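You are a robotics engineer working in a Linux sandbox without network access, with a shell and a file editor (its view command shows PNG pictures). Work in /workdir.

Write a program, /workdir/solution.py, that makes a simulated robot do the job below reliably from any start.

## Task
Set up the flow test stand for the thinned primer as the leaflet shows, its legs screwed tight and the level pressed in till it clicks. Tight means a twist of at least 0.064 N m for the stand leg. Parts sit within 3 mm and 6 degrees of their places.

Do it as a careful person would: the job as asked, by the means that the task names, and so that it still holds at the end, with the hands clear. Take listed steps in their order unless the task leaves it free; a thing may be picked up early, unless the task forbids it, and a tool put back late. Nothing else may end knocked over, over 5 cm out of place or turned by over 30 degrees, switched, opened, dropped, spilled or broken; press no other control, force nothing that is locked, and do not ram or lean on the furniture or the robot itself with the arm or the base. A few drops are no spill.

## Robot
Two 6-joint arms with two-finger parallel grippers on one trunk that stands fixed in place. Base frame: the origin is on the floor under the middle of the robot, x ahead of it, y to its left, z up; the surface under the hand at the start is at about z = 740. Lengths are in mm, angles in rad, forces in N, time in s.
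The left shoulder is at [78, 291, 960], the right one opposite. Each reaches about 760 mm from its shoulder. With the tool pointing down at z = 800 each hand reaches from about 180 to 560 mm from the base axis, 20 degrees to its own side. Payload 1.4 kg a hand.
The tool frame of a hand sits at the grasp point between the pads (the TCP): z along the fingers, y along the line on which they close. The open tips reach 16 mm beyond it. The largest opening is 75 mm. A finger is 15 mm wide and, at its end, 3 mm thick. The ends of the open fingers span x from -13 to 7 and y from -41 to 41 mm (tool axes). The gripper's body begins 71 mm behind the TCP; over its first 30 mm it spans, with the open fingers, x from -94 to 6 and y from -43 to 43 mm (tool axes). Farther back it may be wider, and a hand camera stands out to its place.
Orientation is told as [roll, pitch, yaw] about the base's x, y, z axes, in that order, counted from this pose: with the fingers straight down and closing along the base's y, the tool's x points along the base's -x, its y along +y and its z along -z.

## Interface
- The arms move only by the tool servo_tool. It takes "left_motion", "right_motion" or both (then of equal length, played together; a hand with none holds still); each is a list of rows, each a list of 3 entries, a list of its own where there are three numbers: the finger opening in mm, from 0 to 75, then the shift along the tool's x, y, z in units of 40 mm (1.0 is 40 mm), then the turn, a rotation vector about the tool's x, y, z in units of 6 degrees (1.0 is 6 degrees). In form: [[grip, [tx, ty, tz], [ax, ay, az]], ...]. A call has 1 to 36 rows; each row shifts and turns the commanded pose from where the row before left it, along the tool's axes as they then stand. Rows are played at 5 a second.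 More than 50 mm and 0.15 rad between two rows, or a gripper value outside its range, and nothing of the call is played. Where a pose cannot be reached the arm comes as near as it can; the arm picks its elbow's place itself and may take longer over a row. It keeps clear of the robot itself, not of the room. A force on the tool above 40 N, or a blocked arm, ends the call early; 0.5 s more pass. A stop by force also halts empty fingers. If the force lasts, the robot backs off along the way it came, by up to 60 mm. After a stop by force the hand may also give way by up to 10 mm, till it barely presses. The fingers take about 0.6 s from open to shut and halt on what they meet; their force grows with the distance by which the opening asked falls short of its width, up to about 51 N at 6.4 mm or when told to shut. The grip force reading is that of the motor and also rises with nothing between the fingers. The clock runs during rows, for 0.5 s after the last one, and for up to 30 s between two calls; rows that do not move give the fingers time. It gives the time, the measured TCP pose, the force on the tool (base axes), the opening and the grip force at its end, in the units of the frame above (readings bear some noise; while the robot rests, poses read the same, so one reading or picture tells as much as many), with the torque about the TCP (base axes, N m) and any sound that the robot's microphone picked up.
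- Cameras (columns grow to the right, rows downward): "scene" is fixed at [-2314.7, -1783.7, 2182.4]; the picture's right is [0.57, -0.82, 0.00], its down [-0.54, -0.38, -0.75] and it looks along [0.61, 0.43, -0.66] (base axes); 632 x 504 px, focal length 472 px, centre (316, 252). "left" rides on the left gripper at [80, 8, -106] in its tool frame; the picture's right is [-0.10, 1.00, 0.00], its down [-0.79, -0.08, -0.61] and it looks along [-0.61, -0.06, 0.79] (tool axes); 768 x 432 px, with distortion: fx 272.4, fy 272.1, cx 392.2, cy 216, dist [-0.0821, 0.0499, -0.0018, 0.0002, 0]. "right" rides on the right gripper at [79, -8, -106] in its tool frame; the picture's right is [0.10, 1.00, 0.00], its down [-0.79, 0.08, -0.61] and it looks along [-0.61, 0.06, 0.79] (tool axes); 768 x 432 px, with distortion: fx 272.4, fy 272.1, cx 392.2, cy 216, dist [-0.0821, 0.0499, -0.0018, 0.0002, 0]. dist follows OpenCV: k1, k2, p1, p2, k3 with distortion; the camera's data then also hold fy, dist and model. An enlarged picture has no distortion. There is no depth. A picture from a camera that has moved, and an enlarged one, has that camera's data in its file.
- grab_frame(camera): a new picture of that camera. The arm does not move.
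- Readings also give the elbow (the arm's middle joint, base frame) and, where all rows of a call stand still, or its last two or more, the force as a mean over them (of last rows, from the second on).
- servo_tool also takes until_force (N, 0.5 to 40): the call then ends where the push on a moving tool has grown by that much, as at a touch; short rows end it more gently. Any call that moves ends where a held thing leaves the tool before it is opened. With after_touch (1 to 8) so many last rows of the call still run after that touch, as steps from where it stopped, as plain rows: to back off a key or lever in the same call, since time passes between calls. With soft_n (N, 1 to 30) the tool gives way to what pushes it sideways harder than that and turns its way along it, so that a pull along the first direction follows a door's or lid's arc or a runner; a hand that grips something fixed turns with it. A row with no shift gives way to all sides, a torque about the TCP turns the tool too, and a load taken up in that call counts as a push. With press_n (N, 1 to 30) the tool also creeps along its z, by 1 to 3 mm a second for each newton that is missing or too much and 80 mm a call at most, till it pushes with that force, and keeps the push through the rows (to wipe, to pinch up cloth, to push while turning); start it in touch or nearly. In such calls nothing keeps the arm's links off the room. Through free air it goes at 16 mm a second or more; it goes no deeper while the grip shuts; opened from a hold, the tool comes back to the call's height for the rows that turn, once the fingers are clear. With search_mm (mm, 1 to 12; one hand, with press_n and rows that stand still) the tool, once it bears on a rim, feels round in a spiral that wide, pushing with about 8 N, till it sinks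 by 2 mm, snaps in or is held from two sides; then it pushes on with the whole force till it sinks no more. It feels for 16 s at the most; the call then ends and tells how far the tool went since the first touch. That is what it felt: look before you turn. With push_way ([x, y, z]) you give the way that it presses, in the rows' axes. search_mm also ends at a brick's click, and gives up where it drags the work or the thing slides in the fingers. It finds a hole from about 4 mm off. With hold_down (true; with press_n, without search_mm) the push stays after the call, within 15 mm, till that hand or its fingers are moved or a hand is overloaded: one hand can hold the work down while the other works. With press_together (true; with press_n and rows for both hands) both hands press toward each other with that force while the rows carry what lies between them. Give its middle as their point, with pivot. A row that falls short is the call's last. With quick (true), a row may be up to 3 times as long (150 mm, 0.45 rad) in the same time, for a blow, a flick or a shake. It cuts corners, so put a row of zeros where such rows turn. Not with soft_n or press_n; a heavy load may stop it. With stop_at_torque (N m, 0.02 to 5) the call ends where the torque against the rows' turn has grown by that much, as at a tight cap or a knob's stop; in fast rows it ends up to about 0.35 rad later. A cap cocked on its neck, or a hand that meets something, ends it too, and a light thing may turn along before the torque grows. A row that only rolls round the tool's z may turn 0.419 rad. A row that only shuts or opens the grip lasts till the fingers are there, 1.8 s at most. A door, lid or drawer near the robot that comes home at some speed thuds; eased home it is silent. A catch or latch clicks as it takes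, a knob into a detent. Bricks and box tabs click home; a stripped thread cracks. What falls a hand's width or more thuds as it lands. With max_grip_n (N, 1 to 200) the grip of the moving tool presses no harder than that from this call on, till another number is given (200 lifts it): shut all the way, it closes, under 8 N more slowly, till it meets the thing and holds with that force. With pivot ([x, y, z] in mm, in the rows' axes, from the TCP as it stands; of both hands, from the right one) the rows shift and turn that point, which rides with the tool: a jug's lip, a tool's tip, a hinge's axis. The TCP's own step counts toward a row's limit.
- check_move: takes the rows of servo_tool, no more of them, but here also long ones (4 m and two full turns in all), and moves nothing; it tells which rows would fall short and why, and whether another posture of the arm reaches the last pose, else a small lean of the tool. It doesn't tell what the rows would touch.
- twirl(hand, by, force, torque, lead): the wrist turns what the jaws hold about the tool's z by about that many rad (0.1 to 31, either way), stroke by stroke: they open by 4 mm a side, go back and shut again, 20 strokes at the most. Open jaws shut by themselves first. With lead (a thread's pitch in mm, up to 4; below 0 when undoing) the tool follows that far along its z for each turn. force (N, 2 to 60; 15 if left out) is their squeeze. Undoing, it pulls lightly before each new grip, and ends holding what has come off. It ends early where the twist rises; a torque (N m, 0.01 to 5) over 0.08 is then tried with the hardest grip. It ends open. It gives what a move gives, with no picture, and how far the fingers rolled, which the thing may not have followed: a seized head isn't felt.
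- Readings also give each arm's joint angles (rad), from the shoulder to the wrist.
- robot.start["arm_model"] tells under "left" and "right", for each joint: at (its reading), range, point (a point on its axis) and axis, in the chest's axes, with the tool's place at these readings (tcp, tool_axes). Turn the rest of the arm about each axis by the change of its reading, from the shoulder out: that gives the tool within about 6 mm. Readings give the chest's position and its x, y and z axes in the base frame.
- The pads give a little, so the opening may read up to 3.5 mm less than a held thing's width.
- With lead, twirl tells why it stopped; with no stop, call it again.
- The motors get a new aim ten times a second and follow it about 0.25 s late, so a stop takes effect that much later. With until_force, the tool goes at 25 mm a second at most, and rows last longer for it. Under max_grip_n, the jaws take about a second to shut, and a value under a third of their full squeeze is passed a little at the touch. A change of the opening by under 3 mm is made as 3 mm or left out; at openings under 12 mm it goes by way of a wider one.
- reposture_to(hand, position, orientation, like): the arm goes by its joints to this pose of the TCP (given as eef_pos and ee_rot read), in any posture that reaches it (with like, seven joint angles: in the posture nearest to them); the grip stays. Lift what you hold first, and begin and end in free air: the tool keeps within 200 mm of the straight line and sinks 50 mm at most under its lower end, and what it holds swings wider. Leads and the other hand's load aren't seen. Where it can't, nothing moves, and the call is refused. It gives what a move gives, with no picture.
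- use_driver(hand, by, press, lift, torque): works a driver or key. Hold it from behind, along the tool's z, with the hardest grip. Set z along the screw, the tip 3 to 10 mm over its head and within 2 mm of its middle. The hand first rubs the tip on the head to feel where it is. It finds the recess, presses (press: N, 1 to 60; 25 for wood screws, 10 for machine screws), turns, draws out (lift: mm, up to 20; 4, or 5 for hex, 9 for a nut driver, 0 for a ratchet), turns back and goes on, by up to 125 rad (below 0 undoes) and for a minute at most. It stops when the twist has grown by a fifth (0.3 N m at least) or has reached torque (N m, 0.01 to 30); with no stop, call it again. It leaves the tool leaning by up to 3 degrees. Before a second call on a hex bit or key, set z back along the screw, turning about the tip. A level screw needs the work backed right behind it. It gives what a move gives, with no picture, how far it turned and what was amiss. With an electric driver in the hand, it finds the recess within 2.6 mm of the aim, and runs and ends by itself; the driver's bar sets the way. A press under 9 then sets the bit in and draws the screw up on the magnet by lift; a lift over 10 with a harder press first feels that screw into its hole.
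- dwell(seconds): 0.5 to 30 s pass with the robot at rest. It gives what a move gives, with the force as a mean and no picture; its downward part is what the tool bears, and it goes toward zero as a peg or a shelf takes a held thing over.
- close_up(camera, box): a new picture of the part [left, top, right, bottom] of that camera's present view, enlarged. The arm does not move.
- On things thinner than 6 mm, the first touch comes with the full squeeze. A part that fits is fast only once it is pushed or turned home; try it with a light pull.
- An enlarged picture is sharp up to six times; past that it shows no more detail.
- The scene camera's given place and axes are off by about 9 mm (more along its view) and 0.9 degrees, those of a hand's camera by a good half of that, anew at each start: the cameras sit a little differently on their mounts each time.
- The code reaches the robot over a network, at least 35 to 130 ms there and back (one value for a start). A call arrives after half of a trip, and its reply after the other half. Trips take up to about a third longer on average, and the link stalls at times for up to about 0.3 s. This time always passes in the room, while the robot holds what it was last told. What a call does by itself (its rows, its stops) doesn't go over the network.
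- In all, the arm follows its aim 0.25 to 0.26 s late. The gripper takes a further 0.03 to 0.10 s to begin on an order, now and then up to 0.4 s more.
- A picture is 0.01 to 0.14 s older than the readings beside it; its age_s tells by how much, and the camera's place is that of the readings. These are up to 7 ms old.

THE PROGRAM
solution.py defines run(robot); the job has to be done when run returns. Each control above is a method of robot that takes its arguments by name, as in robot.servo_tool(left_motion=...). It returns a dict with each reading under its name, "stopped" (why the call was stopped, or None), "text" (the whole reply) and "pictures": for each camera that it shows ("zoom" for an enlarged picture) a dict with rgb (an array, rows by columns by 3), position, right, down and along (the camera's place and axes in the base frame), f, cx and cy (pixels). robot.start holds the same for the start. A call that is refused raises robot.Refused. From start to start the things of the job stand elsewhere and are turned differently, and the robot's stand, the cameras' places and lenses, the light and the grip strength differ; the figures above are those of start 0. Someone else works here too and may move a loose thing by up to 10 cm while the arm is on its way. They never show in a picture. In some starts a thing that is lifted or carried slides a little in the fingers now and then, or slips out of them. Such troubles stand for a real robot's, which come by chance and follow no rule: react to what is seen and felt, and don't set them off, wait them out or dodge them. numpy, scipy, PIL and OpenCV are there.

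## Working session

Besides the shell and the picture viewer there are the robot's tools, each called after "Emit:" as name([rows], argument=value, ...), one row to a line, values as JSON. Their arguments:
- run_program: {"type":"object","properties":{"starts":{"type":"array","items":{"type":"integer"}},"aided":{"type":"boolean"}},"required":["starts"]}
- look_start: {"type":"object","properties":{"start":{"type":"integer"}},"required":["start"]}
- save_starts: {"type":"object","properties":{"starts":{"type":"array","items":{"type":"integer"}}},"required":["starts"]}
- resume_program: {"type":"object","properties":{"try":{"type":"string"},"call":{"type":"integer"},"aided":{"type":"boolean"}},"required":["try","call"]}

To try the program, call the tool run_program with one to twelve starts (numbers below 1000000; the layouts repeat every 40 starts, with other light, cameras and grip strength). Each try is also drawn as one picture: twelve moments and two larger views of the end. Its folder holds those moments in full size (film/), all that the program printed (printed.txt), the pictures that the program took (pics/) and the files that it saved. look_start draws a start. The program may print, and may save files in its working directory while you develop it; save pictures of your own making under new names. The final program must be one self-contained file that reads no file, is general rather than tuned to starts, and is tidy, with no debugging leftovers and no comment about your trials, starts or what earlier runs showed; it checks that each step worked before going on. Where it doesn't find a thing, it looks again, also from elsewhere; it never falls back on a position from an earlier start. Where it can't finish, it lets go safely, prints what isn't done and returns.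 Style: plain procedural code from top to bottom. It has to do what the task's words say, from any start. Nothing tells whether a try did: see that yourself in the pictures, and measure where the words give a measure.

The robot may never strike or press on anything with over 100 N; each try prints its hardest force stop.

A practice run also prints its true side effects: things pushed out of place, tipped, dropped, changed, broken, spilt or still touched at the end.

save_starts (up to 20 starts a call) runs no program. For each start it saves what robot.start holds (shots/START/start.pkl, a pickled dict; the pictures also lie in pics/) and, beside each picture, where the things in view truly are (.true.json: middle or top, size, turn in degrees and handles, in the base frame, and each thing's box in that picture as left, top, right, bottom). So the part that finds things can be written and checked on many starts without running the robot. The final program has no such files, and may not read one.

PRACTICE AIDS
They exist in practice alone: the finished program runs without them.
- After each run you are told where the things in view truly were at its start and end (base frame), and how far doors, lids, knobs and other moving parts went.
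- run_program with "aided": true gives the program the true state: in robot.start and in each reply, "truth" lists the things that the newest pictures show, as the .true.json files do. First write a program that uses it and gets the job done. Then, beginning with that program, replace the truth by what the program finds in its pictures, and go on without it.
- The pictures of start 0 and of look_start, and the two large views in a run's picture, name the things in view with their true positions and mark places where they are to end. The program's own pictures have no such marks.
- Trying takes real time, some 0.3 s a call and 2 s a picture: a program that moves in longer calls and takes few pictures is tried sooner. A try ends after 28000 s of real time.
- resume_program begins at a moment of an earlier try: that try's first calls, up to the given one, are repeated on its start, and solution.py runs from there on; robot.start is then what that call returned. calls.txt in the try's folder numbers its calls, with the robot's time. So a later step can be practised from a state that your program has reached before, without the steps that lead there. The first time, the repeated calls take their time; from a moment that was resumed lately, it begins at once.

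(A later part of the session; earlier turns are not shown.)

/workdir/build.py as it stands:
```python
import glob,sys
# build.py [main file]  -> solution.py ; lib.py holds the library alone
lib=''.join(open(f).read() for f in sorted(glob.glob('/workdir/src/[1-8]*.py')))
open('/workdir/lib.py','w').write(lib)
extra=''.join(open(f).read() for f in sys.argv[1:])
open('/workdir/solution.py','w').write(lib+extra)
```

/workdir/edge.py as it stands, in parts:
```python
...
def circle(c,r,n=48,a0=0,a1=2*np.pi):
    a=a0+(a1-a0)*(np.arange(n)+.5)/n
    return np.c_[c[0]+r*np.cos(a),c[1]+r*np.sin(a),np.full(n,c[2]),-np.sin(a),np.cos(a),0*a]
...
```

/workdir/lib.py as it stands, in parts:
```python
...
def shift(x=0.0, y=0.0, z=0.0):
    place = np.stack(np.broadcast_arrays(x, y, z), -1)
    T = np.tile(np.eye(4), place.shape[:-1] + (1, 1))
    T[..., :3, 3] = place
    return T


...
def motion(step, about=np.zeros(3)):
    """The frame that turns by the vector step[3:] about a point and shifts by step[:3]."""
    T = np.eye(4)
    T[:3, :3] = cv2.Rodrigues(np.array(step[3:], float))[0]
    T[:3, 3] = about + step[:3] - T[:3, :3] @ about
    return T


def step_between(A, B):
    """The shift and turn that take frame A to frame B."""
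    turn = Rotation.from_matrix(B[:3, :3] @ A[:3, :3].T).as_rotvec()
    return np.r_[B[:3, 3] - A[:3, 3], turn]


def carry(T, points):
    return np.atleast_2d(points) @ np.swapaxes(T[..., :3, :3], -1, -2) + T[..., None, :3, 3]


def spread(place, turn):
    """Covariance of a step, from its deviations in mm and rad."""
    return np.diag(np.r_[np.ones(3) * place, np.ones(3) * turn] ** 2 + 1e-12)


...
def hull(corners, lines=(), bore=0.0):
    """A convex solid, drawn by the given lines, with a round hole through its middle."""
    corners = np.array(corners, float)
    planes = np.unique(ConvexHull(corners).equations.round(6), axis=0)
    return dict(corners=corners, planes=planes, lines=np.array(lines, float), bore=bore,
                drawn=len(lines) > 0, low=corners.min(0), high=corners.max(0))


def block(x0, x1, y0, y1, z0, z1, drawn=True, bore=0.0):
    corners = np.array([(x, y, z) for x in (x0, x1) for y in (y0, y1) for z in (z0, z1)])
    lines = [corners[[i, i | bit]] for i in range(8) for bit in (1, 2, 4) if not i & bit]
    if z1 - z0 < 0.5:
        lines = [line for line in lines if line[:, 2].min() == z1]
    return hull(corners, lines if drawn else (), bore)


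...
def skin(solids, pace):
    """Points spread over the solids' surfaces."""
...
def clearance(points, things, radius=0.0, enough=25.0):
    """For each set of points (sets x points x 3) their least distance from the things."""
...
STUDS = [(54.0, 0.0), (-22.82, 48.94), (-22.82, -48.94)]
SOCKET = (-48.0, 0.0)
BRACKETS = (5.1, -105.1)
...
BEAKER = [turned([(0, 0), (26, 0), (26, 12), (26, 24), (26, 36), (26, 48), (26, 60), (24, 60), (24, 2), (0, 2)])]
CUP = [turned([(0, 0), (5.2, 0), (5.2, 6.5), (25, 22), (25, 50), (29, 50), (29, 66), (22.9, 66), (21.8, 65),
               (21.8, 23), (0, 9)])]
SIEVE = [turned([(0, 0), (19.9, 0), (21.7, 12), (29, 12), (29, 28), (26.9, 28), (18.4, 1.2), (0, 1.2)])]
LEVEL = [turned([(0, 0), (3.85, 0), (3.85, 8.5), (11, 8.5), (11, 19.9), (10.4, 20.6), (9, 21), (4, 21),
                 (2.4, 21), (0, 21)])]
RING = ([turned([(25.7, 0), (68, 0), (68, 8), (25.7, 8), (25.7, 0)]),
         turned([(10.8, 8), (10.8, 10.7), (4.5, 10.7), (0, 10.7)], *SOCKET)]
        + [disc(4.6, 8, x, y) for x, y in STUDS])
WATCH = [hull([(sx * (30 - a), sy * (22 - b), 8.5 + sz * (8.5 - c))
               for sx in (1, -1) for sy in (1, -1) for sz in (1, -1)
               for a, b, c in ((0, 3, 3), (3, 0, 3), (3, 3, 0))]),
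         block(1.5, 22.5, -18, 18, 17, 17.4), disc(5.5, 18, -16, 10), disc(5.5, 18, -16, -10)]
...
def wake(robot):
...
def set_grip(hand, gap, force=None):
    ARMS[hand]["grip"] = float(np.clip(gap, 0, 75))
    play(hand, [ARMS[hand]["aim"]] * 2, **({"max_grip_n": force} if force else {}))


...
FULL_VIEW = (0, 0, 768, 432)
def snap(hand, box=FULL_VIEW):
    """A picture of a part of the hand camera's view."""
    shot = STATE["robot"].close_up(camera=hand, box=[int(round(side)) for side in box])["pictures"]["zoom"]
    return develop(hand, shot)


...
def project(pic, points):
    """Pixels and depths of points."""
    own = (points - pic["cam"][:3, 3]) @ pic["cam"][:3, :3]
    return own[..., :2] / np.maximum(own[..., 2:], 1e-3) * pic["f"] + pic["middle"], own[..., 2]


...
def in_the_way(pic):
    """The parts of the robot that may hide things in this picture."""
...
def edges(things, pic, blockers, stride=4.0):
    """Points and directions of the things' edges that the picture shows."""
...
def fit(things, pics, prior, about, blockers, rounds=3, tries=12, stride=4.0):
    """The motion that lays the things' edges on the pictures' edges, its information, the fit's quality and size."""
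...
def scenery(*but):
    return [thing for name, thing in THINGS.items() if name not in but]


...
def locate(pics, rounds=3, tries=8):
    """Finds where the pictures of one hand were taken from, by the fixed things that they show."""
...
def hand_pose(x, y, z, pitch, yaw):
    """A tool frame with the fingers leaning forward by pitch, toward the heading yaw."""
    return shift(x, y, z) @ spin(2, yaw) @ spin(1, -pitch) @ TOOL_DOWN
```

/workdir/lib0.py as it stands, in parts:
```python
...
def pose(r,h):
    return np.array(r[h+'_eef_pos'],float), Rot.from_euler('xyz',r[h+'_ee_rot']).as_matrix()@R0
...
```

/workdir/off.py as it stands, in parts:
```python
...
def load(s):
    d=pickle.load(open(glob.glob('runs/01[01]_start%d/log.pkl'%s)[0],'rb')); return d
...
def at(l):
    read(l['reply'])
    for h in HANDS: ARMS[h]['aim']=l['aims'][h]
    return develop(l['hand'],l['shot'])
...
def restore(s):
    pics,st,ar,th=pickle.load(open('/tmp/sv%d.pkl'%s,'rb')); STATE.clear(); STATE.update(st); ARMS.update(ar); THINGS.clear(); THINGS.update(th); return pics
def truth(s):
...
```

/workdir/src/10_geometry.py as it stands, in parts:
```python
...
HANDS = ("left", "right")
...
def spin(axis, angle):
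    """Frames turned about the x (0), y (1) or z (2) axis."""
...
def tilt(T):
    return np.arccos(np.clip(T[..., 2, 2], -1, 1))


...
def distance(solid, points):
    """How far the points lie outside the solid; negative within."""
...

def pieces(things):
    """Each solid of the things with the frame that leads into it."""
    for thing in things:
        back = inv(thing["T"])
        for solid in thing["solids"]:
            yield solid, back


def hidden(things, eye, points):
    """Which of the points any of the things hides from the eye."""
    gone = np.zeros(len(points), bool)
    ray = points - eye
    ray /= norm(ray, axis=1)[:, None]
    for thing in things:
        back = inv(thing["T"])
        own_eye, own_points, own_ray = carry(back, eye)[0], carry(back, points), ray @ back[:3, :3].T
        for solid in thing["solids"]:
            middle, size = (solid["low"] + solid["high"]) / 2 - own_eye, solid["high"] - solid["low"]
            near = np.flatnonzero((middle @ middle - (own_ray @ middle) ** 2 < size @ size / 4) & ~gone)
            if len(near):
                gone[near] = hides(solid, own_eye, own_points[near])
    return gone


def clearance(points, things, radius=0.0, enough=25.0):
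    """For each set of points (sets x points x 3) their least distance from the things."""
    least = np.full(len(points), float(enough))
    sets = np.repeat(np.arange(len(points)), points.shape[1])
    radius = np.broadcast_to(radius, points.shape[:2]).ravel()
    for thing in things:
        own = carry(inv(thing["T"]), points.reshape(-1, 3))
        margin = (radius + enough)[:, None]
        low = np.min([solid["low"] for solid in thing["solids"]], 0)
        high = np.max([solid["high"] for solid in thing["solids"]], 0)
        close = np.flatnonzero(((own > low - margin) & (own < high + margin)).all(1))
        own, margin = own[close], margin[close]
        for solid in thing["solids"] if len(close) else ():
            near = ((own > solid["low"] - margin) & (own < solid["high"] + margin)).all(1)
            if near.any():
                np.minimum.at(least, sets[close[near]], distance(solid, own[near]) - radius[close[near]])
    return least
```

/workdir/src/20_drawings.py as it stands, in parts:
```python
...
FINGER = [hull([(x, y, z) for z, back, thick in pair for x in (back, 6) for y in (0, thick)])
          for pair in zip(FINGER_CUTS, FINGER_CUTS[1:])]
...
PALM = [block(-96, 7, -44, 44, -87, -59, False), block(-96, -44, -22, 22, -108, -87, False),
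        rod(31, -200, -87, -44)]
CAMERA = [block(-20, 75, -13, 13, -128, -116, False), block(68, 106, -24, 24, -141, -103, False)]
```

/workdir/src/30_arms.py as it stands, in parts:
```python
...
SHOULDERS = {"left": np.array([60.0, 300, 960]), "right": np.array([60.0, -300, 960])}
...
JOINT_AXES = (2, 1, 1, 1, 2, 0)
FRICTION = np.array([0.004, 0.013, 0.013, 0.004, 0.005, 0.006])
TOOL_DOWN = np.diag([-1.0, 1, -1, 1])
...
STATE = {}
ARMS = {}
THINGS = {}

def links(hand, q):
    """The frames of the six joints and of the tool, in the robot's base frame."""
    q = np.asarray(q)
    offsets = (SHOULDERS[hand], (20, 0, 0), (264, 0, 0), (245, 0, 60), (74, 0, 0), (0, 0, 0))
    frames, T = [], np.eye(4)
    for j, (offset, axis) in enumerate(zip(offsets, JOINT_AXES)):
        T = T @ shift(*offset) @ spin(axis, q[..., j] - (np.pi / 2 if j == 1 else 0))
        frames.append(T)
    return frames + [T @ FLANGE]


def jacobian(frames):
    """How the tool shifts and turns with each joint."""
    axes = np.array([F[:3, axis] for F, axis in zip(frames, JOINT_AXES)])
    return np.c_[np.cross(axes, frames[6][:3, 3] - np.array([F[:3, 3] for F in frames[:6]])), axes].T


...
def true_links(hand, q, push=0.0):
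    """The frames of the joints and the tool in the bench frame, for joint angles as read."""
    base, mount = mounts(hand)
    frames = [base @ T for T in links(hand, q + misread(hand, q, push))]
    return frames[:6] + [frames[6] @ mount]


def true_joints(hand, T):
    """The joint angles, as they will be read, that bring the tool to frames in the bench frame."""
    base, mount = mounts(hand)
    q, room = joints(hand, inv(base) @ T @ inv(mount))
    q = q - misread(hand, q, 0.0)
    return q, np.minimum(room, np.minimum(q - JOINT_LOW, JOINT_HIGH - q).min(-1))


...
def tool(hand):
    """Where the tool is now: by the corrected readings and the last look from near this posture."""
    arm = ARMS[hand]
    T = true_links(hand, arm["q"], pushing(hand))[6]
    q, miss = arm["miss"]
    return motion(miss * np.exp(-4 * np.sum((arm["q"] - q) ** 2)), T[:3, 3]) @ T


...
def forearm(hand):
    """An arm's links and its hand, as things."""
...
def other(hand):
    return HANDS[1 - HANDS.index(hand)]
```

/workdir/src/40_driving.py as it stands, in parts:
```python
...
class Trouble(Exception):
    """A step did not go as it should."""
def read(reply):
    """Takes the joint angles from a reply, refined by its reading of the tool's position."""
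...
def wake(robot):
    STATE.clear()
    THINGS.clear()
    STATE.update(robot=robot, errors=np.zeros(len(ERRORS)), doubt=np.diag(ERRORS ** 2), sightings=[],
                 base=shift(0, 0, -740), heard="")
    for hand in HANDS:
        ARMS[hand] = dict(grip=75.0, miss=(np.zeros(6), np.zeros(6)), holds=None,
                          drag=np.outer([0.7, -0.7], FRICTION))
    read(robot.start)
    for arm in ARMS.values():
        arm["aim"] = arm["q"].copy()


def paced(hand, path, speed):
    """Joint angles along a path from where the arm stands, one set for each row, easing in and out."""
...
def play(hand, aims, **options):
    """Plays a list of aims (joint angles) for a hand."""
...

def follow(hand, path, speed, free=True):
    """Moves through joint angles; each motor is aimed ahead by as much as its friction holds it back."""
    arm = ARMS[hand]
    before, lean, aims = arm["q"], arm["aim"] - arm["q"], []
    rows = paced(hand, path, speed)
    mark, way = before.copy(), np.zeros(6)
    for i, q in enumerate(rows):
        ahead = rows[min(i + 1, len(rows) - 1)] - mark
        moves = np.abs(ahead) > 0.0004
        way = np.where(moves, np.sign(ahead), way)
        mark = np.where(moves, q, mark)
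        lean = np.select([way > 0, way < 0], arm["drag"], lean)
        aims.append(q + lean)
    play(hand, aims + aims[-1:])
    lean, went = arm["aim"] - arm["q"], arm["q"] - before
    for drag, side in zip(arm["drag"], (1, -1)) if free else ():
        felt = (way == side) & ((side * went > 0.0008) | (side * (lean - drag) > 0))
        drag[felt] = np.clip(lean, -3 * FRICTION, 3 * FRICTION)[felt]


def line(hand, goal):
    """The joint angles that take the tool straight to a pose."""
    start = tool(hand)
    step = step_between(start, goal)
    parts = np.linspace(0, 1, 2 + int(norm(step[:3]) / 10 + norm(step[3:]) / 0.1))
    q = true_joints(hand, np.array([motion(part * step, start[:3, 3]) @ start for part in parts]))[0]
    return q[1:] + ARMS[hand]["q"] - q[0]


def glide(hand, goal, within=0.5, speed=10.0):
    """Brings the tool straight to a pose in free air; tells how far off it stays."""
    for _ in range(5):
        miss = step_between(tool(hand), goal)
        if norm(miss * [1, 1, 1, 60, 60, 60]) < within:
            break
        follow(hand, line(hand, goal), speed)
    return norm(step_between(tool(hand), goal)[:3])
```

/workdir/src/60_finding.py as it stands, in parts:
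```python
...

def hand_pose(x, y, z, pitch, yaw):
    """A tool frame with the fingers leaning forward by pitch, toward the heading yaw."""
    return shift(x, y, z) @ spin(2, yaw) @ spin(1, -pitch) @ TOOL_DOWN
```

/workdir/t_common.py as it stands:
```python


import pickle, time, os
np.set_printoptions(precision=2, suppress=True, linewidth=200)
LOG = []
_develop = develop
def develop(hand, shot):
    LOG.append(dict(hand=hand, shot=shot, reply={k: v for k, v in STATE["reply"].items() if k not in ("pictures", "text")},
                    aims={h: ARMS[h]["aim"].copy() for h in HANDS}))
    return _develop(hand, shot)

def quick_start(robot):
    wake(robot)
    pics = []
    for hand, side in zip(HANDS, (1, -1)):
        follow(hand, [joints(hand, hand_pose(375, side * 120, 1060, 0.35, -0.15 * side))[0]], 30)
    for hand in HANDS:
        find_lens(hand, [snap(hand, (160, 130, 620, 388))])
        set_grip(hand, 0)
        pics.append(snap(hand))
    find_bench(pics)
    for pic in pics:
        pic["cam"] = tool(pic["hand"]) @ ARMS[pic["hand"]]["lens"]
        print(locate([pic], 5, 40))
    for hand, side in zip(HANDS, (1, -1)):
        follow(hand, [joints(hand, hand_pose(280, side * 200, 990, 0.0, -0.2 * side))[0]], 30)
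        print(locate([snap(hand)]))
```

Emit:
run_program(starts=[0])

```text
start 0: the program ran to its end; ended at 427 s after 264 calls; force stops 0; side effects: none; picture: runs/019_start0/film.png
truly, at the start (base frame, mm): catch beaker middle [367.0, 371.0, 770.0], turned -125.0 degrees; cup ring middle [490.0, 190.0, 763.0], turned -90.0 degrees; flow cup middle [520.0, -171.0, 773.0], turned 72.0 degrees; paint sieve middle [406.0, -295.0, 758.0], turned 61.0 degrees; stopwatch middle [369.0, -47.0, 749.0], turned 68.0 degrees; stand leg middle [330.0, 240.0, 808.0], turned -90.0 degrees; stand leg middle [330.0, 190.0, 808.0], turned -90.0 degrees; stand leg middle [330.0, 140.0, 808.0], turned -90.0 degrees; bubble level middle [270.0, -86.0, 750.0], turned 101.0 degrees; air cap middle [400.0, -455.0, 767.0], turned -90.0 degrees; nozzle seal middle [325.0, -460.0, 757.0], turned -90.0 degrees
truly, at the end (base frame, mm): catch beaker middle [367.0, 371.0, 770.0], turned -125.0 degrees; cup ring middle [490.0, 190.0, 763.0], turned -90.0 degrees; flow cup middle [520.0, -171.0, 773.0], turned 72.0 degrees; paint sieve middle [406.0, -295.0, 758.0], turned 61.0 degrees; stopwatch middle [369.0, -47.0, 749.0], turned 68.0 degrees; stand leg middle [330.0, 240.0, 808.0], turned -90.0 degrees; stand leg middle [330.0, 190.0, 808.0], turned -90.0 degrees; stand leg middle [330.0, 140.0, 808.0], turned -90.0 degrees; bubble level middle [270.0, -86.0, 750.0], turned 101.0 degrees; leaflet middle [715.0, 95.0, 873.0], turned -98.0 degrees; air cap middle [400.0, -455.0, 767.0], turned -90.0 degrees; nozzle seal middle [325.0, -460.0, 757.0], turned -90.0 degrees
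S1 [0.82 0.69 0.6  0.93 1.11 1.3  1.06] dz -0.0
S1 [2.17 1.38 0.21] dz 0.9
S1 [1.9  1.09 1.03 1.17 1.55 1.42 0.42] dz 1.5
S1 [1.68 0.12] dz 0.6
S1 [1.45 0.92 0.96 0.87 0.18] dz 0.5
S1 [0.76 0.48 0.74 0.82 0.61 0.4  0.41] dz 1.4
S1 [0.87 1.06 1.13 1.07 0.53 0.79 0.9 ] dz -1.5
S1 [2.53 1.87 0.24] dz 0.8
S14 [1.24 0.27] dz 1.3
S14 [3.35 2.11 0.9  1.68 1.33 0.8  0.51] dz 3.0
S14 [2.17 1.14 0.71 0.74 0.66 1.22 0.31] dz 0.5
S14 [2.03 1.35 0.34] dz 1.9
S14 [0.89 1.32 1.02 1.35 0.52 0.41 0.76] dz 1.8
S14 [3.44 2.42 1.93 0.44 0.43 0.86 1.42] dz 0.8
S14 [2.89 0.38] dz 2.0
S14 [3.   0.64 0.13] dz 4.0
S14w [2.52 1.7  0.47 0.11] dz 2.8
S14w [2.78 1.26 0.4 ] dz 4.6
S14w [1.17 1.84 1.38 0.34] dz 1.8
S14w [2.91 1.58 1.22 0.97 0.86 0.47 0.83] dz 4.7
S14w [2.08 1.67 1.18 1.   1.67 0.94 1.06] dz 4.6
S14w [3.42 1.42 1.57 1.22 0.65 0.96 0.63] dz 5.7
S14w [1.08 2.19 1.06 0.28] dz 2.5
S14w [2.16 1.57 0.97 0.7  1.9  0.8  1.04] dz 2.3
S45w [2.15 1.57 0.57 0.75 0.56 0.43 0.8 ] dz 4.8
S45w [0.94 1.71 1.19 0.82 0.33] dz 1.3
S45w [2.06 1.5  0.92 0.56 1.14 0.9  0.96] dz 5.1
S45w [3.95 0.8  0.97 0.78 0.39] dz 1.7
S45w [0.8  2.36 0.99 0.25] dz 3.0
S45w [1.22 1.06 0.57 0.35] dz 1.9
S45w [1.49 0.82 0.42 0.59 0.58 0.5  0.81] dz 2.9
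S45w [1.79 1.66 2.66 1.73 0.71 1.34 0.52] dz 2.0
S145w [0.87 3.35 0.31] dz 3.1
S145w [3.33 1.2  1.18 0.67 1.15 1.04 0.35] dz 2.4
S145w [1.48 1.34 1.02 0.6  1.09 0.39] dz 1.5
S145w [3.29 0.33] dz -0.2
S145w [0.97 1.3  1.24 0.79 0.68 0.37] dz 1.8
S145w [2.15 1.18 0.94 0.75 0.48 0.06] dz 0.4
S145w [1.63 0.85 0.55 0.27] dz 3.9
S145w [1.13 3.28 1.12 0.67 0.73 1.56 0.06] dz 3.6
```

```bash
cd /workdir; python3 - <<'E'
s=open('src/40_driving.py').read()
i=s.index("def follow(")
s=s[:i]+'''def follow(hand, path, speed, free=True):
    """Moves through joint angles; each motor is aimed ahead by as much as its friction holds it back."""
    arm = ARMS[hand]
    rows = np.vstack([arm["q"], paced(hand, path, speed)])
    lean, aims = arm["aim"] - arm["q"], []
    for i in range(1, len(rows)):
        ahead = rows[min(i + 2, len(rows) - 1)] - rows[max(i - 3, 0)]
        way = np.sign(ahead) * (np.abs(ahead) > 0.001)
        drag = FRICTION * np.minimum(0.4 + np.abs(ahead) / FRICTION / 2, 1)
        lean = np.where(way * lean < drag * way ** 2, way * drag, lean)
        aims.append(rows[i] + lean)
    play(hand, aims + aims[-1:])
    if free:
        lean = arm["aim"] - arm["q"]
        lean += 0.4 * (np.abs(ahead) > 0.01) * (way * FRICTION - lean)
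        arm["aim"] = arm["q"] + np.clip(lean, -1.6 * FRICTION, 1.6 * FRICTION)


def line(hand, *goals):
    """The joint angles that take the tool straight from pose to pose."""
    poses = [tool(hand)]
    for goal in goals:
        start = poses[-1]
        step = step_between(start, goal)
        parts = np.linspace(0, 1, 2 + int(norm(step[:3]) / 10 + norm(step[3:]) / 0.1))[1:]
        poses += [motion(part * step, start[:3, 3]) @ start for part in parts]
    q, room = true_joints(hand, np.array(poses))
    if room[1:].min() < min(room[0], 0) - 0.02:
        raise Trouble(f"the {hand} arm does not reach that far")
    return q[1:] + ARMS[hand]["q"] - q[0]


def glide(hand, goal, within=1.5, point=np.eye(4), speed=10.0, rounds=8):
    """Brings the tool straight to a pose in free air, minding most a point that rides on it."""
    weights = np.array([1, 1, 0.45, 40, 40, 40])
    for _ in range(rounds):
        here = tool(hand) @ point
        miss = weights * step_between(here, goal @ point)
        if norm(miss) < within:
            return True
        if norm(miss) > 4:
            follow(hand, line(hand, goal), speed)
            continue
        J = weights[:, None] * jacobian(true_links(hand, ARMS[hand]["q"])[:6] + [here])
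        follow(hand, [ARMS[hand]["q"] + np.linalg.solve(J.T @ J + 2500 * np.eye(6), J.T @ miss)], speed)
    return False
'''
s=s.replace(''',
                          drag=np.outer([0.7, -0.7], FRICTION))''',')')
open('src/40_driving.py','w').write(s)
s=open('src/30_arms.py').read()
s=s.replace("[0.004, 0.013, 0.013, 0.004, 0.005, 0.006]","[0.004, 0.013, 0.011, 0.008, 0.007, 0.005]")
open('src/30_arms.py','w').write(s)
s=open('src/20_drawings.py').read()
s=s.replace('''
LEG = [''','''CHEST = [block(-200, 135, -120, 120, 300, 1150, False)]
SHEET = [(-96.5, 210, 0), (-96.5, -210, 0), (37.5, -210, 265), (37.5, 210, 265)]
LEAFLET = [hull(SHEET + [(96.5, 210, 0), (96.5, -210, 0)], [(SHEET[i - 1], SHEET[i]) for i in range(4)])]

LEG = [''')
open('src/20_drawings.py','w').write(s)
E
cat > src/55_planning.py <<'E'


# ---------------------------------------------------------------- keeping clear of things

TIP_SKIN = skin(FINGER[:3], 4)
ROOT_SKIN = skin(FINGER[3:], 9)
PALM_SKIN = skin(PALM + CAMERA, 16)
ARM_BALLS = [(1, (264, 0, 0), 55), (2, (70, 0, 45), 55), (2, (140, 0, 60), 45), (2, (200, 0, 60), 45),
             (3, (0, 0, 0), 55), (4, (0, 0, 0), 55), (4, (0, 0, 50), 50)]


def obstacles(hand, *but):
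    return scenery(*but) + forearm(other(hand)) + [dict(solids=CHEST, T=STATE["base"])]


def both_fingers(points, gap):
    points = points + gap / 2 * Y
    return np.vstack([points, points * [1, -1, 1]])


def elbow_room(hand, T, q, gap, things, enough=25.0):
    """How far the fingertips, and the rest of the hand and arm, keep from the things at each pose."""
    frames = true_links(hand, q)
    balls = np.concatenate([carry(frames[link], at) for link, at, _ in ARM_BALLS], 1)
    body = np.minimum(clearance(balls, things, [r for *_, r in ARM_BALLS], enough),
                      clearance(carry(T, np.vstack([PALM_SKIN, both_fingers(ROOT_SKIN, gap)])), things, 2.0, enough))
    return clearance(carry(T, both_fingers(TIP_SKIN, gap)), things, 0.0, enough), body


def leeway(hand, q, things):
    """How far the arm and what it holds keep from the things at each set of joint angles."""
    arm = ARMS[hand]
    T = true_links(hand, q)[6]
    least = np.minimum(*elbow_room(hand, T, q, arm["gap"], things, 30.0))
    if arm["holds"]:
        name, grasp = arm["holds"]
        least = np.minimum(least, clearance(carry(T @ grasp, THINGS[name]["skin"]), things, 0.0, 30.0))
    return least, T[:, :3, 3]


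def travel(hand, goal, speed=30.0):
    """Takes the tool to a pose by a way that keeps clear of everything."""
    arm = ARMS[hand]
    things = obstacles(hand, *(arm["holds"] or ())[:1])
    start, end = arm["q"], true_joints(hand, goal)[0]
    (first, last), (here, there) = leeway(hand, np.array([start, end]), things)

    def worst(a, b):
        least, places = leeway(hand, np.linspace(a, b, 3 + int(np.abs(a - b).max() / 0.04)), things)
        wanted = np.minimum(first - 2 + 0.2 * norm(places - here, axis=1), last - 2 + 0.2 * norm(places - there, axis=1))
        return (least - np.minimum(wanted, 28)).min()

    def stations(T):
        inward = carry(STATE["base"], SHOULDERS[hand])[0] - T[:3, 3]
        inward = inward * [1, 1, 0] / norm(inward[:2])
        poses = [T] + [shift(*(up * Z + back * inward)) @ T @ shift(0, 0, -out)
                       for up in (0, 50, 110, 180, 260) for back, out in ((0, 0), (0, 50), (70, 0), (150, 0))][1:]
        q, room = true_joints(hand, np.array(poses))
        return q[1:][room[1:] > 0.03]

    known = {}
    ways = [[start, a, b, end] for a in [start, *stations(tool(hand))] for b in [end, *stations(goal)]]
    home = true_joints(hand, rest_pose(hand))[0]
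    ways += [[a, b, home, c, d] for a, b, c, d in ways]
    ways.sort(key=lambda way: norm(np.diff(way, axis=0) * [2, 2, 1.5, 1, 1, 0.5], axis=1).sum())
    for way in ways:
        legs = [(a, b) for a, b in zip(way, way[1:]) if a is not b]
        for a, b in legs[:1] + legs[:0:-1]:
            key = a.tobytes() + b.tobytes()
            if key not in known:
                known[key] = worst(a, b) >= 0
            if not known[key]:
                break
        else:
            return follow(hand, [b for a, b in legs], speed)
    raise Trouble(f"the {hand} arm finds no free way")


def rest_pose(hand):
    side = 1 if hand == "left" else -1
    return STATE["base"] @ hand_pose(280, side * 270, 1030, 0.1, 0.0)
E
python3 - <<'E'
import sys; sys.path.insert(0,'/workdir')
import os; os.system('cd /workdir; python3 build.py')
import time; t=time.time(); from lib import *; print(time.time()-t,len(TIP_SKIN),len(ROOT_SKIN),len(PALM_SKIN))
E
```

```text
1.0841138362884521 436 156 279
```

```bash
cd /workdir; python3 - <<'E'
s=open('src/10_geometry.py').read()
i=s.index("def clearance(")
s=s[:i]+'''def clearance(T, points, things, enough):
    """For each frame, how far the points that ride on it keep from the things."""
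    least = np.full(len(T), float(enough))
    middle = (points.min(0) + points.max(0)) / 2
    size = norm(points - middle, axis=1).max()
    for thing in things:
        own = inv(thing["T"]) @ T
        centres = carry(own, middle)[:, 0]
        for solid in thing["solids"]:
            low, high = solid["low"], solid["high"]
            rows = np.flatnonzero(norm(centres - np.clip(centres, low, high), axis=1) < size + least)
            if len(rows):
                moved = carry(own[rows], points)
                near = np.nonzero(((moved > low - enough) & (moved < high + enough)).all(2))
                np.minimum.at(least, rows[near[0]], distance(solid, moved[near]))
    return least
'''
i=s.index("def pieces(");j=s.index("def hidden(")
s=s[:i]+s[j:]
open('src/10_geometry.py','w').write(s)

s=open('src/55_planning.py').read()
i=s.index("TIP_SKIN =");j=s.index("def travel(")
s=s[:i]+'''TIP_SKIN = skin(FINGER[:3], 4.5)
ROOT_SKIN = skin(FINGER[3:], 10)
BODY_SKINS = [skin(PALM[:2], 16), skin(PALM[2:], 20), skin(CAMERA, 14)]
ARM_BONES = [(1, np.array([[264.0, 0, 0]]), 55), (2, np.linspace((60, 0, 50), (200, 0, 60), 4), 50),
             (3, np.array([[0.0, 0, 0], [74, 0, 0], [74, 0, 50]]), 52)]


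def obstacles(hand, *but):
    return scenery(*but) + forearm(other(hand)) + [dict(solids=CHEST, T=STATE["base"])]


def elbow_room(hand, q, gap, things, enough):
    """How far the fingertips, and the rest of the hand and arm, keep from the things at each set of joint angles."""
    frames = true_links(hand, q)
    T = frames[6]
    fingers = [T @ np.diag([1, side, 1, 1]) @ shift(0, gap / 2, 0) for side in (1, -1)]
    tips = [clearance(F, TIP_SKIN, things, enough[0]) for F in fingers]
    body = ([clearance(F, ROOT_SKIN, things, enough[1]) for F in fingers]
            + [clearance(T, points, things, enough[1] + 2) - 2 for points in BODY_SKINS]
            + [clearance(frames[link], points, things, enough[1] + r) - r for link, points, r in ARM_BONES])
    return np.min(tips, 0), np.min(body, 0)


def leeway(hand, q, things):
    """How far the arm and what it holds keep from the things at each set of joint angles, and where the tool is."""
    arm = ARMS[hand]
    T = true_links(hand, q)[6]
    least = np.minimum(*elbow_room(hand, q, arm["gap"], things, (30, 30)))
    if arm["holds"]:
        name, grasp = arm["holds"]
        least = np.minimum(least, clearance(T @ grasp, THINGS[name]["skin"], things, 30))
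    return least, T[:, :3, 3]


'''+s[j:]+'''

# ---------------------------------------------------------------- choosing grips

PAD = hull([(x, y, z) for x, z in ((5.5, 14.5), (-3.5, 14.5), (-27, -11), (5.5, -11)) for y in (-50, 50)])
HEADINGS = spin(2, np.radians(np.arange(0, 360, 15)))


def grips(zones, pitches, headings=HEADINGS[:1]):
    """Tool frames in a part's frame, by the finger gap, with how well each holds.

    A zone is an upright line midway between the fingers: its distance from the part's axis,
    its lower and upper end, the heading of the hand, and the width between the fingers.
    """
    found = {}
    for out, low, high, heading, width in zones:
        zone = shift(out, 0, 0) @ spin(2, heading)
        lines = np.array([(x, 0, z) for x in (-2, 2) for z in np.arange(low + 0.25, high, 0.5)])
        for pitch in np.radians(pitches):
            for height, pad in ((high - 3, (0, 0, 10)), (max(high - 7, low + 2), (-0.5, 0, 9)),
                                (max(high - 10, low + 4), (-4, 0, 2))):
                G = hand_pose(0, 0, height, pitch, 0) @ inv(shift(*pad))
                touch = (distance(PAD, carry(inv(G), lines)) < 0).reshape(2, -1).sum(1).min() / 2
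                if touch > 3.5:
                    found.setdefault(width, []).extend((H @ zone @ G, min(touch, 13) / 7) for H in headings)
    return {width: tuple(np.array(column) for column in zip(*rows)) for width, rows in found.items()}


def rate(hand, T, gap, things, lifts=(0, 14, 32, 60)):
    """How well the hand can stand at each pose and come to it from above; -99 where it cannot."""
    shape, T = T.shape[:-2], T.reshape(-1, 4, 4)
    good = np.flatnonzero(T[:, 2, 2] < 0.2)
    worst = np.ones((3, len(T)))
    for lift in lifts:
        q, room = true_joints(hand, shift(0, 0, lift) @ T[good])
        good, q, room = good[room > 0.05], q[room > 0.05], room[room > 0.05]
        tips, body = elbow_room(hand, q, gap, things, (5, 15))
        worst[:, good] = np.minimum(worst[:, good], [room / 0.3, tips / 5, body / 15])
        good = good[(tips > 1) & (body > 3)]
    merit = np.full(len(T), -99.0)
    merit[good] = np.sqrt(worst[:, good]).sum(0) * 1.5 - 0.8 * np.abs(tilt(T[good]) - 2.75) ** 2
    return merit.reshape(shape)


def choose_grip(name, goal, hands=HANDS):
    """The best hand, finger gap, and tool poses for taking a part and setting it down at the goal."""
    part = THINGS[name]
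    turns = HEADINGS[:, None] if part["round"] else np.eye(4)[None, None]
    best = (-50, None)
    for hand in hands:
        for width, (G, hold) in part["grips"].items():
            put = rate(hand, goal @ turns @ G, width + 7, obstacles(hand, name))
            G, hold, put = G[put.max(0) > -50], hold[put.max(0) > -50], put[:, put.max(0) > -50]
            for spare in (16, 9) if len(G) else ():
                gap = min(width + spare, 75)
                take = rate(hand, part["T"] @ turns @ G, gap, obstacles(hand))
                merit = hold + put.max(0) + take.max(0)
                i = merit.argmax()
                if merit[i] > best[0]:
                    best = merit[i], dict(hand=hand, width=width, gap=gap, grip=turns[take[:, i].argmax(), 0] @ G[i],
                                          put=goal @ turns[put[:, i].argmax(), 0] @ G[i], merit=merit[i])
    return best[1]
'''
open('src/55_planning.py','w').write(s)
s=open('src/60_finding.py').read()
i=s.index("def hand_pose"); hp=s[i:]; open('src/60_finding.py','w').write(s[:i].rstrip()+"\n")
s=open('src/30_arms.py').read()
s=s.replace("def links(",hp+"\n\ndef links(",1)
open('src/30_arms.py','w').write(s)
E
cat > src/58_parts.py <<'E'


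def part(solids, zones, pitches, force, is_round=True, headings=HEADINGS[:1]):
    return dict(solids=solids, skin=skin(solids, 7), grips=grips(zones, pitches, headings), force=force, round=is_round)


ANY_PITCH, FROM_ABOVE = np.arange(-180, 180, 10), np.arange(-30, 71, 10)
SIDEWAYS = (np.pi / 2, -np.pi / 2)
PARTS = {
    "stopwatch": part(WATCH, [(0, 3, 15, n * np.pi / 2, (44, 60)[n % 2]) for n in range(4)], FROM_ABOVE, 20, False),
    "beaker": part(BEAKER, [(0, 40, 60, 0, 52)] + [(25, 44, 60, way, 2) for way in SIDEWAYS], ANY_PITCH, 15),
    "ring": part(RING, [(46, 0, 8, way, 44) for way in SIDEWAYS], FROM_ABOVE, 200, False, HEADINGS),
    "level": part(LEVEL, [(0, 8.5, 20.5, 0, 22)], ANY_PITCH, 25),
    "cup": part(CUP, [(0, 50, 66, 0, 58)], ANY_PITCH, 30),
    "sieve": part(SIEVE, [(0, 12, 28, 0, 58)], ANY_PITCH, 15),
    "leg": part(LEG, [(0, 81, 110, 0, 18)], ANY_PITCH, 30),
}
E
python3 build.py; cat > pl.py <<'E'
from off import *
def world(s):
    pics=restore(s); t=truth(s)
    for h in HANDS:
        ARMS[h]['q']=true_joints(h,rest_pose(h))[0]; ARMS[h]['aim']=ARMS[h]['q'].copy(); ARMS[h]['holds']=None
    for n,k,h in (('stopwatch','stopwatch',9),('beaker','catch beaker',30),('cup','flow cup',33),('sieve','paint sieve',14),('level','bubble level',10.5)):
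        if k in t:
            a=t[k]; THINGS[n]=dict(PARTS[n],T=shift(*a['at'])@spin(2,np.radians(a['yaw']+90))@spin(1,np.radians(a['tilt']))@shift(0,0,-h))
    THINGS['ring']=dict(PARTS['ring'],T=shift(10,190,18))
    for i in range(3): THINGS['leg%d'%i]=dict(PARTS['leg'],T=shift(-150,140+50*i,6))
    return pics
GO=[('leg%d'%i,shift(*STUDS[j],12)) for i,j in ((0,0),(1,2),(2,1))]+[('stopwatch',shift(*BRACKETS,12)),('beaker',shift(0,0,12)),('ring',shift(0,0,122)),('level',shift(*SOCKET,124.2)),('cup',shift(0,0,80)),('sieve',shift(0,0,134))]
def desc(T): return 'p%d h%d'%(np.degrees(np.arctan2(T[:3,2]@(-T[:3,0]*[1,1,0])/norm(T[:2,0])*np.sign(-T[2,2]),-T[2,2])),np.degrees(np.arctan2(-T[0,1],T[1,1])))
if __name__=='__main__':
  for s in map(int,sys.argv[1:]):
    world(s); print('start',s,truth(s)['origin'])
    for n,g in GO:
        if n not in THINGS: continue
        t=time.time(); p=choose_grip(n,g)
        print('  ',n,'%.1fs'%(time.time()-t),p and (p['hand'],p['width'],p['gap'],round(p['merit'],1),desc(THINGS[n]['T']@p['grip']),desc(p['put'])))
        THINGS[n]['T']=g
E
python3 pl.py 0 2 16
```

```text
start 0 [480.   0. 740.]
   leg0 0.7s ('left', 18, 34, np.float64(10.8), 'p29 h0', 'p29 h-45')
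   leg1 0.8s ('left', 18, 34, np.float64(10.8), 'p29 h0', 'p29 h0')
   leg2 0.9s ('left', 18, 34, np.float64(10.9), 'p-20 h59', 'p-20 h75')
   stopwatch 0.2s None
   beaker 0.9s ('left', 2, 18, np.float64(9.8), 'p20 h24', 'p20 h-105')
   ring 0.7s ('left', 44, 60, np.float64(10.1), 'p20 h-90', 'p20 h-90')
   level 0.6s ('right', 22, 38, np.float64(9.7), 'p29 h86', 'p29 h-14')
   cup 0.5s ('right', 58, 74, np.float64(9.9), 'p29 h57', 'p29 h0')
   sieve 0.7s ('right', 58, 74, np.float64(10.5), 'p22 h91', 'p29 h59')
start 2 [580.   0. 740.]
   leg0 0.5s ('right', 18, 34, np.float64(10.5), 'p50 h59', 'p50 h29')
   leg1 0.6s ('left', 18, 34, np.float64(10.5), 'p50 h0', 'p50 h0')
   leg2 0.6s ('left', 18, 34, np.float64(10.7), 'p40 h0', 'p40 h0')
   stopwatch 0.2s None
   beaker 0.6s ('left', 2, 18, np.float64(8.3), 'p50 h-86', 'p50 h-30')
   ring 0.4s ('left', 44, 60, np.float64(9.8), 'p40 h-45', 'p40 h-45')
   level 0.5s None
   cup 0.4s ('right', 58, 74, np.float64(9.6), 'p50 h-80', 'p50 h0')
   sieve 0.5s ('right', 58, 67, np.float64(9.2), 'p50 h30', 'p50 h29')
start 16 [580. 150. 740.]
   leg0 0.4s ('left', 18, 34, np.float64(10.7), 'p40 h0', 'p40 h0')
   leg1 0.6s ('left', 18, 34, np.float64(10.8), 'p29 h0', 'p29 h0')
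   leg2 0.6s ('left', 18, 34, np.float64(10.9), 'p20 h0', 'p20 h-14')
   stopwatch 0.2s None
   beaker 0.6s ('left', 2, 18, np.float64(8.4), 'p29 h-113', 'p29 h-59')
   ring 0.5s ('left', 44, 60, np.float64(10.1), 'p29 h-59', 'p29 h-59')
   level 0.5s ('left', 22, 38, np.float64(9.7), 'p29 h-101', 'p29 h29')
   cup 0.4s ('left', 58, 74, np.float64(9.6), 'p-8 h-142', 'p29 h-14')
   sieve 0.5s None
```

```bash
cd /workdir; cat > src/70_handling.py <<'E'


# ---------------------------------------------------------------- looking closely

def box_around(hand, points, margin):
    """The part of a hand camera's view that shows these points."""
    own = carry(inv(tool(hand) @ ARMS[hand]["lens"]), points)
    slopes = own[:, :2] / np.maximum(own[:, 2:], 10)
    r2 = np.minimum(np.sum(slopes ** 2, 1, keepdims=True), 2)
    pixels = slopes * (1 - 0.082 * r2 + 0.05 * r2 ** 2) * 272 + (392, 216)
    low, high = (np.clip(corner, 0, FULL_VIEW[2:]) for corner in (pixels.min(0) - margin, pixels.max(0) + margin))
    half = np.array([16, 9]) * np.clip(((high - low) / (32, 18)).max(), 5, 24)
    middle = np.clip((low + high) / 2, half, FULL_VIEW[2:] - half)
    return np.r_[middle - half, middle + half]


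def shape(name):
    return carry(THINGS[name]["T"], THINGS[name]["skin"])


def carry_along():
    """Moves the held parts with the hands that hold them."""
    for hand, arm in ARMS.items():
        if arm["holds"]:
            THINGS[arm["holds"][0]]["T"] = tool(hand) @ arm["holds"][1]


def look(hand, points, margin=25, wide=True):
    """Located pictures of these points and of what lies around them."""
    carry_along()
    pics = [snap(hand, box_around(hand, points, margin))] + ([snap(hand)] if wide else [])
    locate(pics)
    carry_along()
    return pics


def refit(name, pics, prior, about=None, tries=12):
    """Fits a part to the pictures and tells how well it fits."""
    part, rest = THINGS[name], scenery(name)
    about = shape(name).mean(0) if about is None else about
    moved, sure, quality, count = fit([part], pics, prior, about,
                                      lambda pic, moved: moved + rest + in_the_way(pic), 4, tries, 4.0)
    part["T"] = moved @ part["T"]
    part["doubt"] = inv(sure + inv(prior))
    return quality


def refit_held(hand, pics, slack=1.0):
    """Finds how a part lies between the fingers."""
    name, _ = ARMS[hand]["holds"]
    T = tool(hand)
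    axes = np.kron(np.eye(2), T[:3, :3])
    prior = axes @ spread(slack * np.array([2, 0.6, 2]), slack * np.array([0.01, 0.04, 0.01])) @ axes.T
    quality = refit(name, pics, prior, T[:3, 3])
    ARMS[hand]["holds"] = name, inv(T) @ THINGS[name]["T"]
    return quality


# ---------------------------------------------------------------- taking and setting down

def take(name, plan):
    hand, part = plan["hand"], THINGS[name]
    set_grip(hand, plan["gap"])
    travel(hand, shift(0, 0, 60) @ part["T"] @ plan["grip"])
    quality = refit(name, look(hand, shape(name)), spread([4, 4, 0.5], [0.005, 0.005, 0.1 * (not part["round"])]))
    print(name, "seen", quality, part["T"][:3, 3])
    glide(hand, shift(0, 0, 25) @ part["T"] @ plan["grip"])
    glide(hand, part["T"] @ plan["grip"], 1.0)
    set_grip(hand, 0, part["force"])
    print(name, "gap", ARMS[hand]["gap"], STATE["reply"][hand + "_grip_force"], step_between(tool(hand), part["T"] @ plan["grip"]))
    ARMS[hand]["holds"] = name, inv(tool(hand)) @ part["T"]
    follow(hand, line(hand, shift(0, 0, 45) @ tool(hand)), 10)
E
cat >> t_common.py <<'E'

def overlay(pic,things,col=(0,255,0),im=None,gamma=.7):
    a=(255*(pic['rgb']/255)**gamma).astype(np.uint8) if im is None else im
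    E=edges(things,pic,list(THINGS.values())+in_the_way(pic),5.0)
    for u in project(pic,E[:,:3])[0]: cv2.circle(a,tuple(np.round(u*16).astype(int)),9,col,-1,cv2.LINE_AA,4)
    return a
SHOWN = []
def show(pics, tag=""):
    for pic in pics:
        a = np.ascontiguousarray(overlay(pic, list(THINGS.values()))[::-1, ::-1, ::-1])
        cv2.putText(a, tag, (5, 20), 0, .6, (0, 0, 255), 2)
        cv2.imwrite("o%03d.jpg" % len(SHOWN), a)
        SHOWN.append((tag, {k: v for k, v in pic.items() if k not in ("tones", "hsv")}, {n: t["T"].copy() for n, t in THINGS.items()}, ARMS[pic["hand"]]["lens"]))
    pickle.dump(SHOWN, open("shown.pkl", "wb"))
def checkpoint(tag):
    pickle.dump(({k: v for k, v in STATE.items() if k != "robot"}, ARMS, THINGS), open("cp_%s.pkl" % tag, "wb"))
    print("checkpoint", tag, "time", STATE["reply"]["time"])
def resume(robot, path):
    wake(robot)
    st, ar, th = pickle.load(open("/workdir/runs/" + path, "rb"))
    STATE.update(st); ARMS.update(ar); THINGS.update(th)
    for n, t in THINGS.items():
        if n.rstrip("012") in PARTS: t.update(PARTS[n.rstrip("012")])
    read(robot.start)
def seed0():
    for n, at, yaw, tl, h in (("stopwatch", (-111, -47, 9), 68, 0, 9), ("beaker", (-113, 371, 30), 0, 0, 30), ("cup", (40, -171, 33), 0, 0, 33), ("sieve", (-74, -295, 18), 0, 0, 14), ("level", (-210, -86, 10.5), 0, 0, 10.5)):
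        THINGS[n] = dict(PARTS[n], T=shift(*at) @ spin(2, np.radians(yaw + 90)) @ shift(0, 0, -h))
    THINGS["ring"] = dict(PARTS["ring"], T=shift(10, 190, 18))
    for i in range(3): THINGS["leg%d" % i] = dict(PARTS["leg"], T=shift(-150, 140 + 50 * i, 6))
    THINGS["leaflet"] = dict(solids=LEAFLET, T=shift(235, 95, 0) @ spin(2, np.radians(-8)))
def feel(hand):
    r = STATE["reply"]
    return "F %s M %s lean %s gap %.1f %.0fN" % (np.array(r[hand + "_contact_force"]), np.array(r[hand + "_moment"]), ((ARMS[hand]["aim"] - ARMS[hand]["q"]) * 1000).round(), ARMS[hand]["gap"], r[hand + "_grip_force"])
E
cat > t_leg.py <<'E'

def run(robot):
    quick_start(robot)
    seed0()
    for hand in HANDS: travel(hand, rest_pose(hand))
    goal = shift(*STUDS[0], 12)
    plan = choose_grip("leg0", goal)
    hand = plan["hand"]
    take("leg0", plan)
    g0 = ARMS[hand]["holds"][1].copy()
    put = plan["put"] @ g0
    put = goal @ spin(2, np.arctan2(put[1, 0], put[0, 0]))
    at = lambda up: shift(0, 0, up) @ put @ inv(ARMS[hand]["holds"][1])
    travel(hand, at(45))
    for up in (30, 16):
        glide(hand, at(up), 0.8, ARMS[hand]["holds"][1])
        carry_along()
        pics = look(hand, np.vstack([shape("leg0"), goal[:3, 3]]))
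        print(refit_held(hand, pics), step_between(g0, ARMS[hand]["holds"][1]) * [1, 1, 1, 57, 57, 57], THINGS["leg0"]["T"][:3, 3], np.sqrt(np.diag(THINGS["leg0"]["doubt"])))
        show(pics, "up %d" % up)
    print(glide(hand, at(14), 0.6, ARMS[hand]["holds"][1]))
    checkpoint("over")
    for up in (12, 10, 8, 6, 4, 2, 0):
        T = tool(hand)
        follow(hand, line(hand, at(up)), 5, False)
        carry_along()
        print(up, THINGS["leg0"]["T"][:3, 3], feel(hand), STATE["reply"].get("sound"))
        if THINGS["leg0"]["T"][2, 3] > 12 + up + 3: break
    pics = look(hand, np.vstack([shape("leg0"), goal[:3, 3]]))
    print(refit_held(hand, pics), THINGS["leg0"]["T"][:3, 3]); show(pics, "down")
    checkpoint("down")
E
python3 build.py t_common.py t_leg.py
cat > sheet.py <<'E'
import sys,glob,cv2,numpy as np
# sheet.py rundir [indices or a-b] 
d=sorted(glob.glob('/workdir/runs/'+sys.argv[1]+'*'))[-1]; fs=sorted(glob.glob(d+'/o*.jpg'))
idx=[]
for a in sys.argv[2:]:
    idx+=list(range(int(a.split(':')[0]),int(a.split(':')[1]))) if ':' in a else [int(a)]
if idx: fs=[fs[i] for i in idx if i<len(fs)]
cols=2 if len(fs)<=6 else 3; w=768 if cols==2 else 560
ims=[cv2.resize(cv2.imread(f),(w,w*9//16),interpolation=cv2.INTER_AREA) for f in fs]
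while len(ims)%cols: ims.append(ims[0]*0)
cv2.imwrite('/workdir/v/a.png',np.vstack([np.hstack(ims[i:i+cols]) for i in range(0,len(ims),cols)])); print(d,len(fs))
E
```

```text
(no output)
```

Emit:
run_program(starts=[0])

```text
start 0: the program crashed; ended at 36 s after 27 calls; force stops 0; side effects: flow leg3 is still touched; picture: runs/020_start0/film.png
truly, at the start (base frame, mm): catch beaker middle [367.0, 371.0, 770.0], turned -125.0 degrees; cup ring middle [490.0, 190.0, 763.0], turned -90.0 degrees; flow cup middle [520.0, -171.0, 773.0], turned 72.0 degrees; paint sieve middle [406.0, -295.0, 758.0], turned 61.0 degrees; stopwatch middle [369.0, -47.0, 749.0], turned 68.0 degrees; stand leg middle [330.0, 240.0, 808.0], turned -90.0 degrees; stand leg middle [330.0, 190.0, 808.0], turned -90.0 degrees; stand leg middle [330.0, 140.0, 808.0], turned -90.0 degrees; bubble level middle [270.0, -86.0, 750.0], turned 101.0 degrees; air cap middle [400.0, -455.0, 767.0], turned -90.0 degrees; nozzle seal middle [325.0, -460.0, 757.0], turned -90.0 degrees
truly, at the end (base frame, mm): catch beaker middle [367.0, 371.0, 770.0], turned -125.0 degrees; cup ring middle [490.0, 190.0, 763.0], turned -90.0 degrees; flow cup middle [520.0, -171.0, 773.0], turned 72.0 degrees; paint sieve middle [406.0, -295.0, 758.0], turned 61.0 degrees; stopwatch middle [369.0, -47.0, 749.0], turned 68.0 degrees; stand leg middle [330.0, 240.0, 808.0], turned -90.0 degrees; stand leg middle [330.0, 190.0, 808.0], turned -90.0 degrees; stand leg middle [328.0, 139.0, 854.0], turned -90.0 degrees; bubble level middle [270.0, -86.0, 750.0], turned 101.0 degrees; nozzle seal middle [325.0, -460.0, 757.0], turned -90.0 degrees; air cap middle [400.0, -455.0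, 767.0], turned -90.0 degrees; valve stem middle [325.0, -530.0, 773.0], turned -90.0 degrees; leaflet middle [715.0, 95.0, 873.0], turned -98.0 degrees; air filter middle [485.0, -475.0, 767.0], turned -90.0 degrees; air baffle middle [400.0, -525.0, 752.0], turned -90.0 degrees; valve spring middle [325.0, -595.0, 764.0], turned -90.0 degrees
0.64284074
0.5623222
0.6216954
0.56659067
leg0 seen 0.6569288 [-149.92  139.97    6.02]
leg0 gap 17.1 28.2 [-0.96  0.65 -0.45  0.    0.    0.  ]
Traceback (most recent call last):
  File "solution.py", line 1118, in run
    travel(hand, at(45))
    ~~~~~~^^^^^^^^^^^^^^
  File "solution.py", line 838, in travel
    raise Trouble(f"the {hand} arm finds no free way")
<run_path>.Trouble: the left arm finds no free way
```

```bash
cd /workdir; python3 sheet.py 020
```

```text
Traceback (most recent call last):
  File "/workdir/sheet.py", line 11, in <module>
    cv2.imwrite('/workdir/v/a.png',np.vstack([np.hstack(ims[i:i+cols]) for i in range(0,len(ims),cols)])); print(d,len(fs))
                                   ~~~~~~~~~^^^^^^^^^^^^^^^^^^^^^^^^^^^^^^^^^^^^^^^^^^^^^^^^^^^^^^^^^^^^
ValueError: need at least one array to concatenate
```

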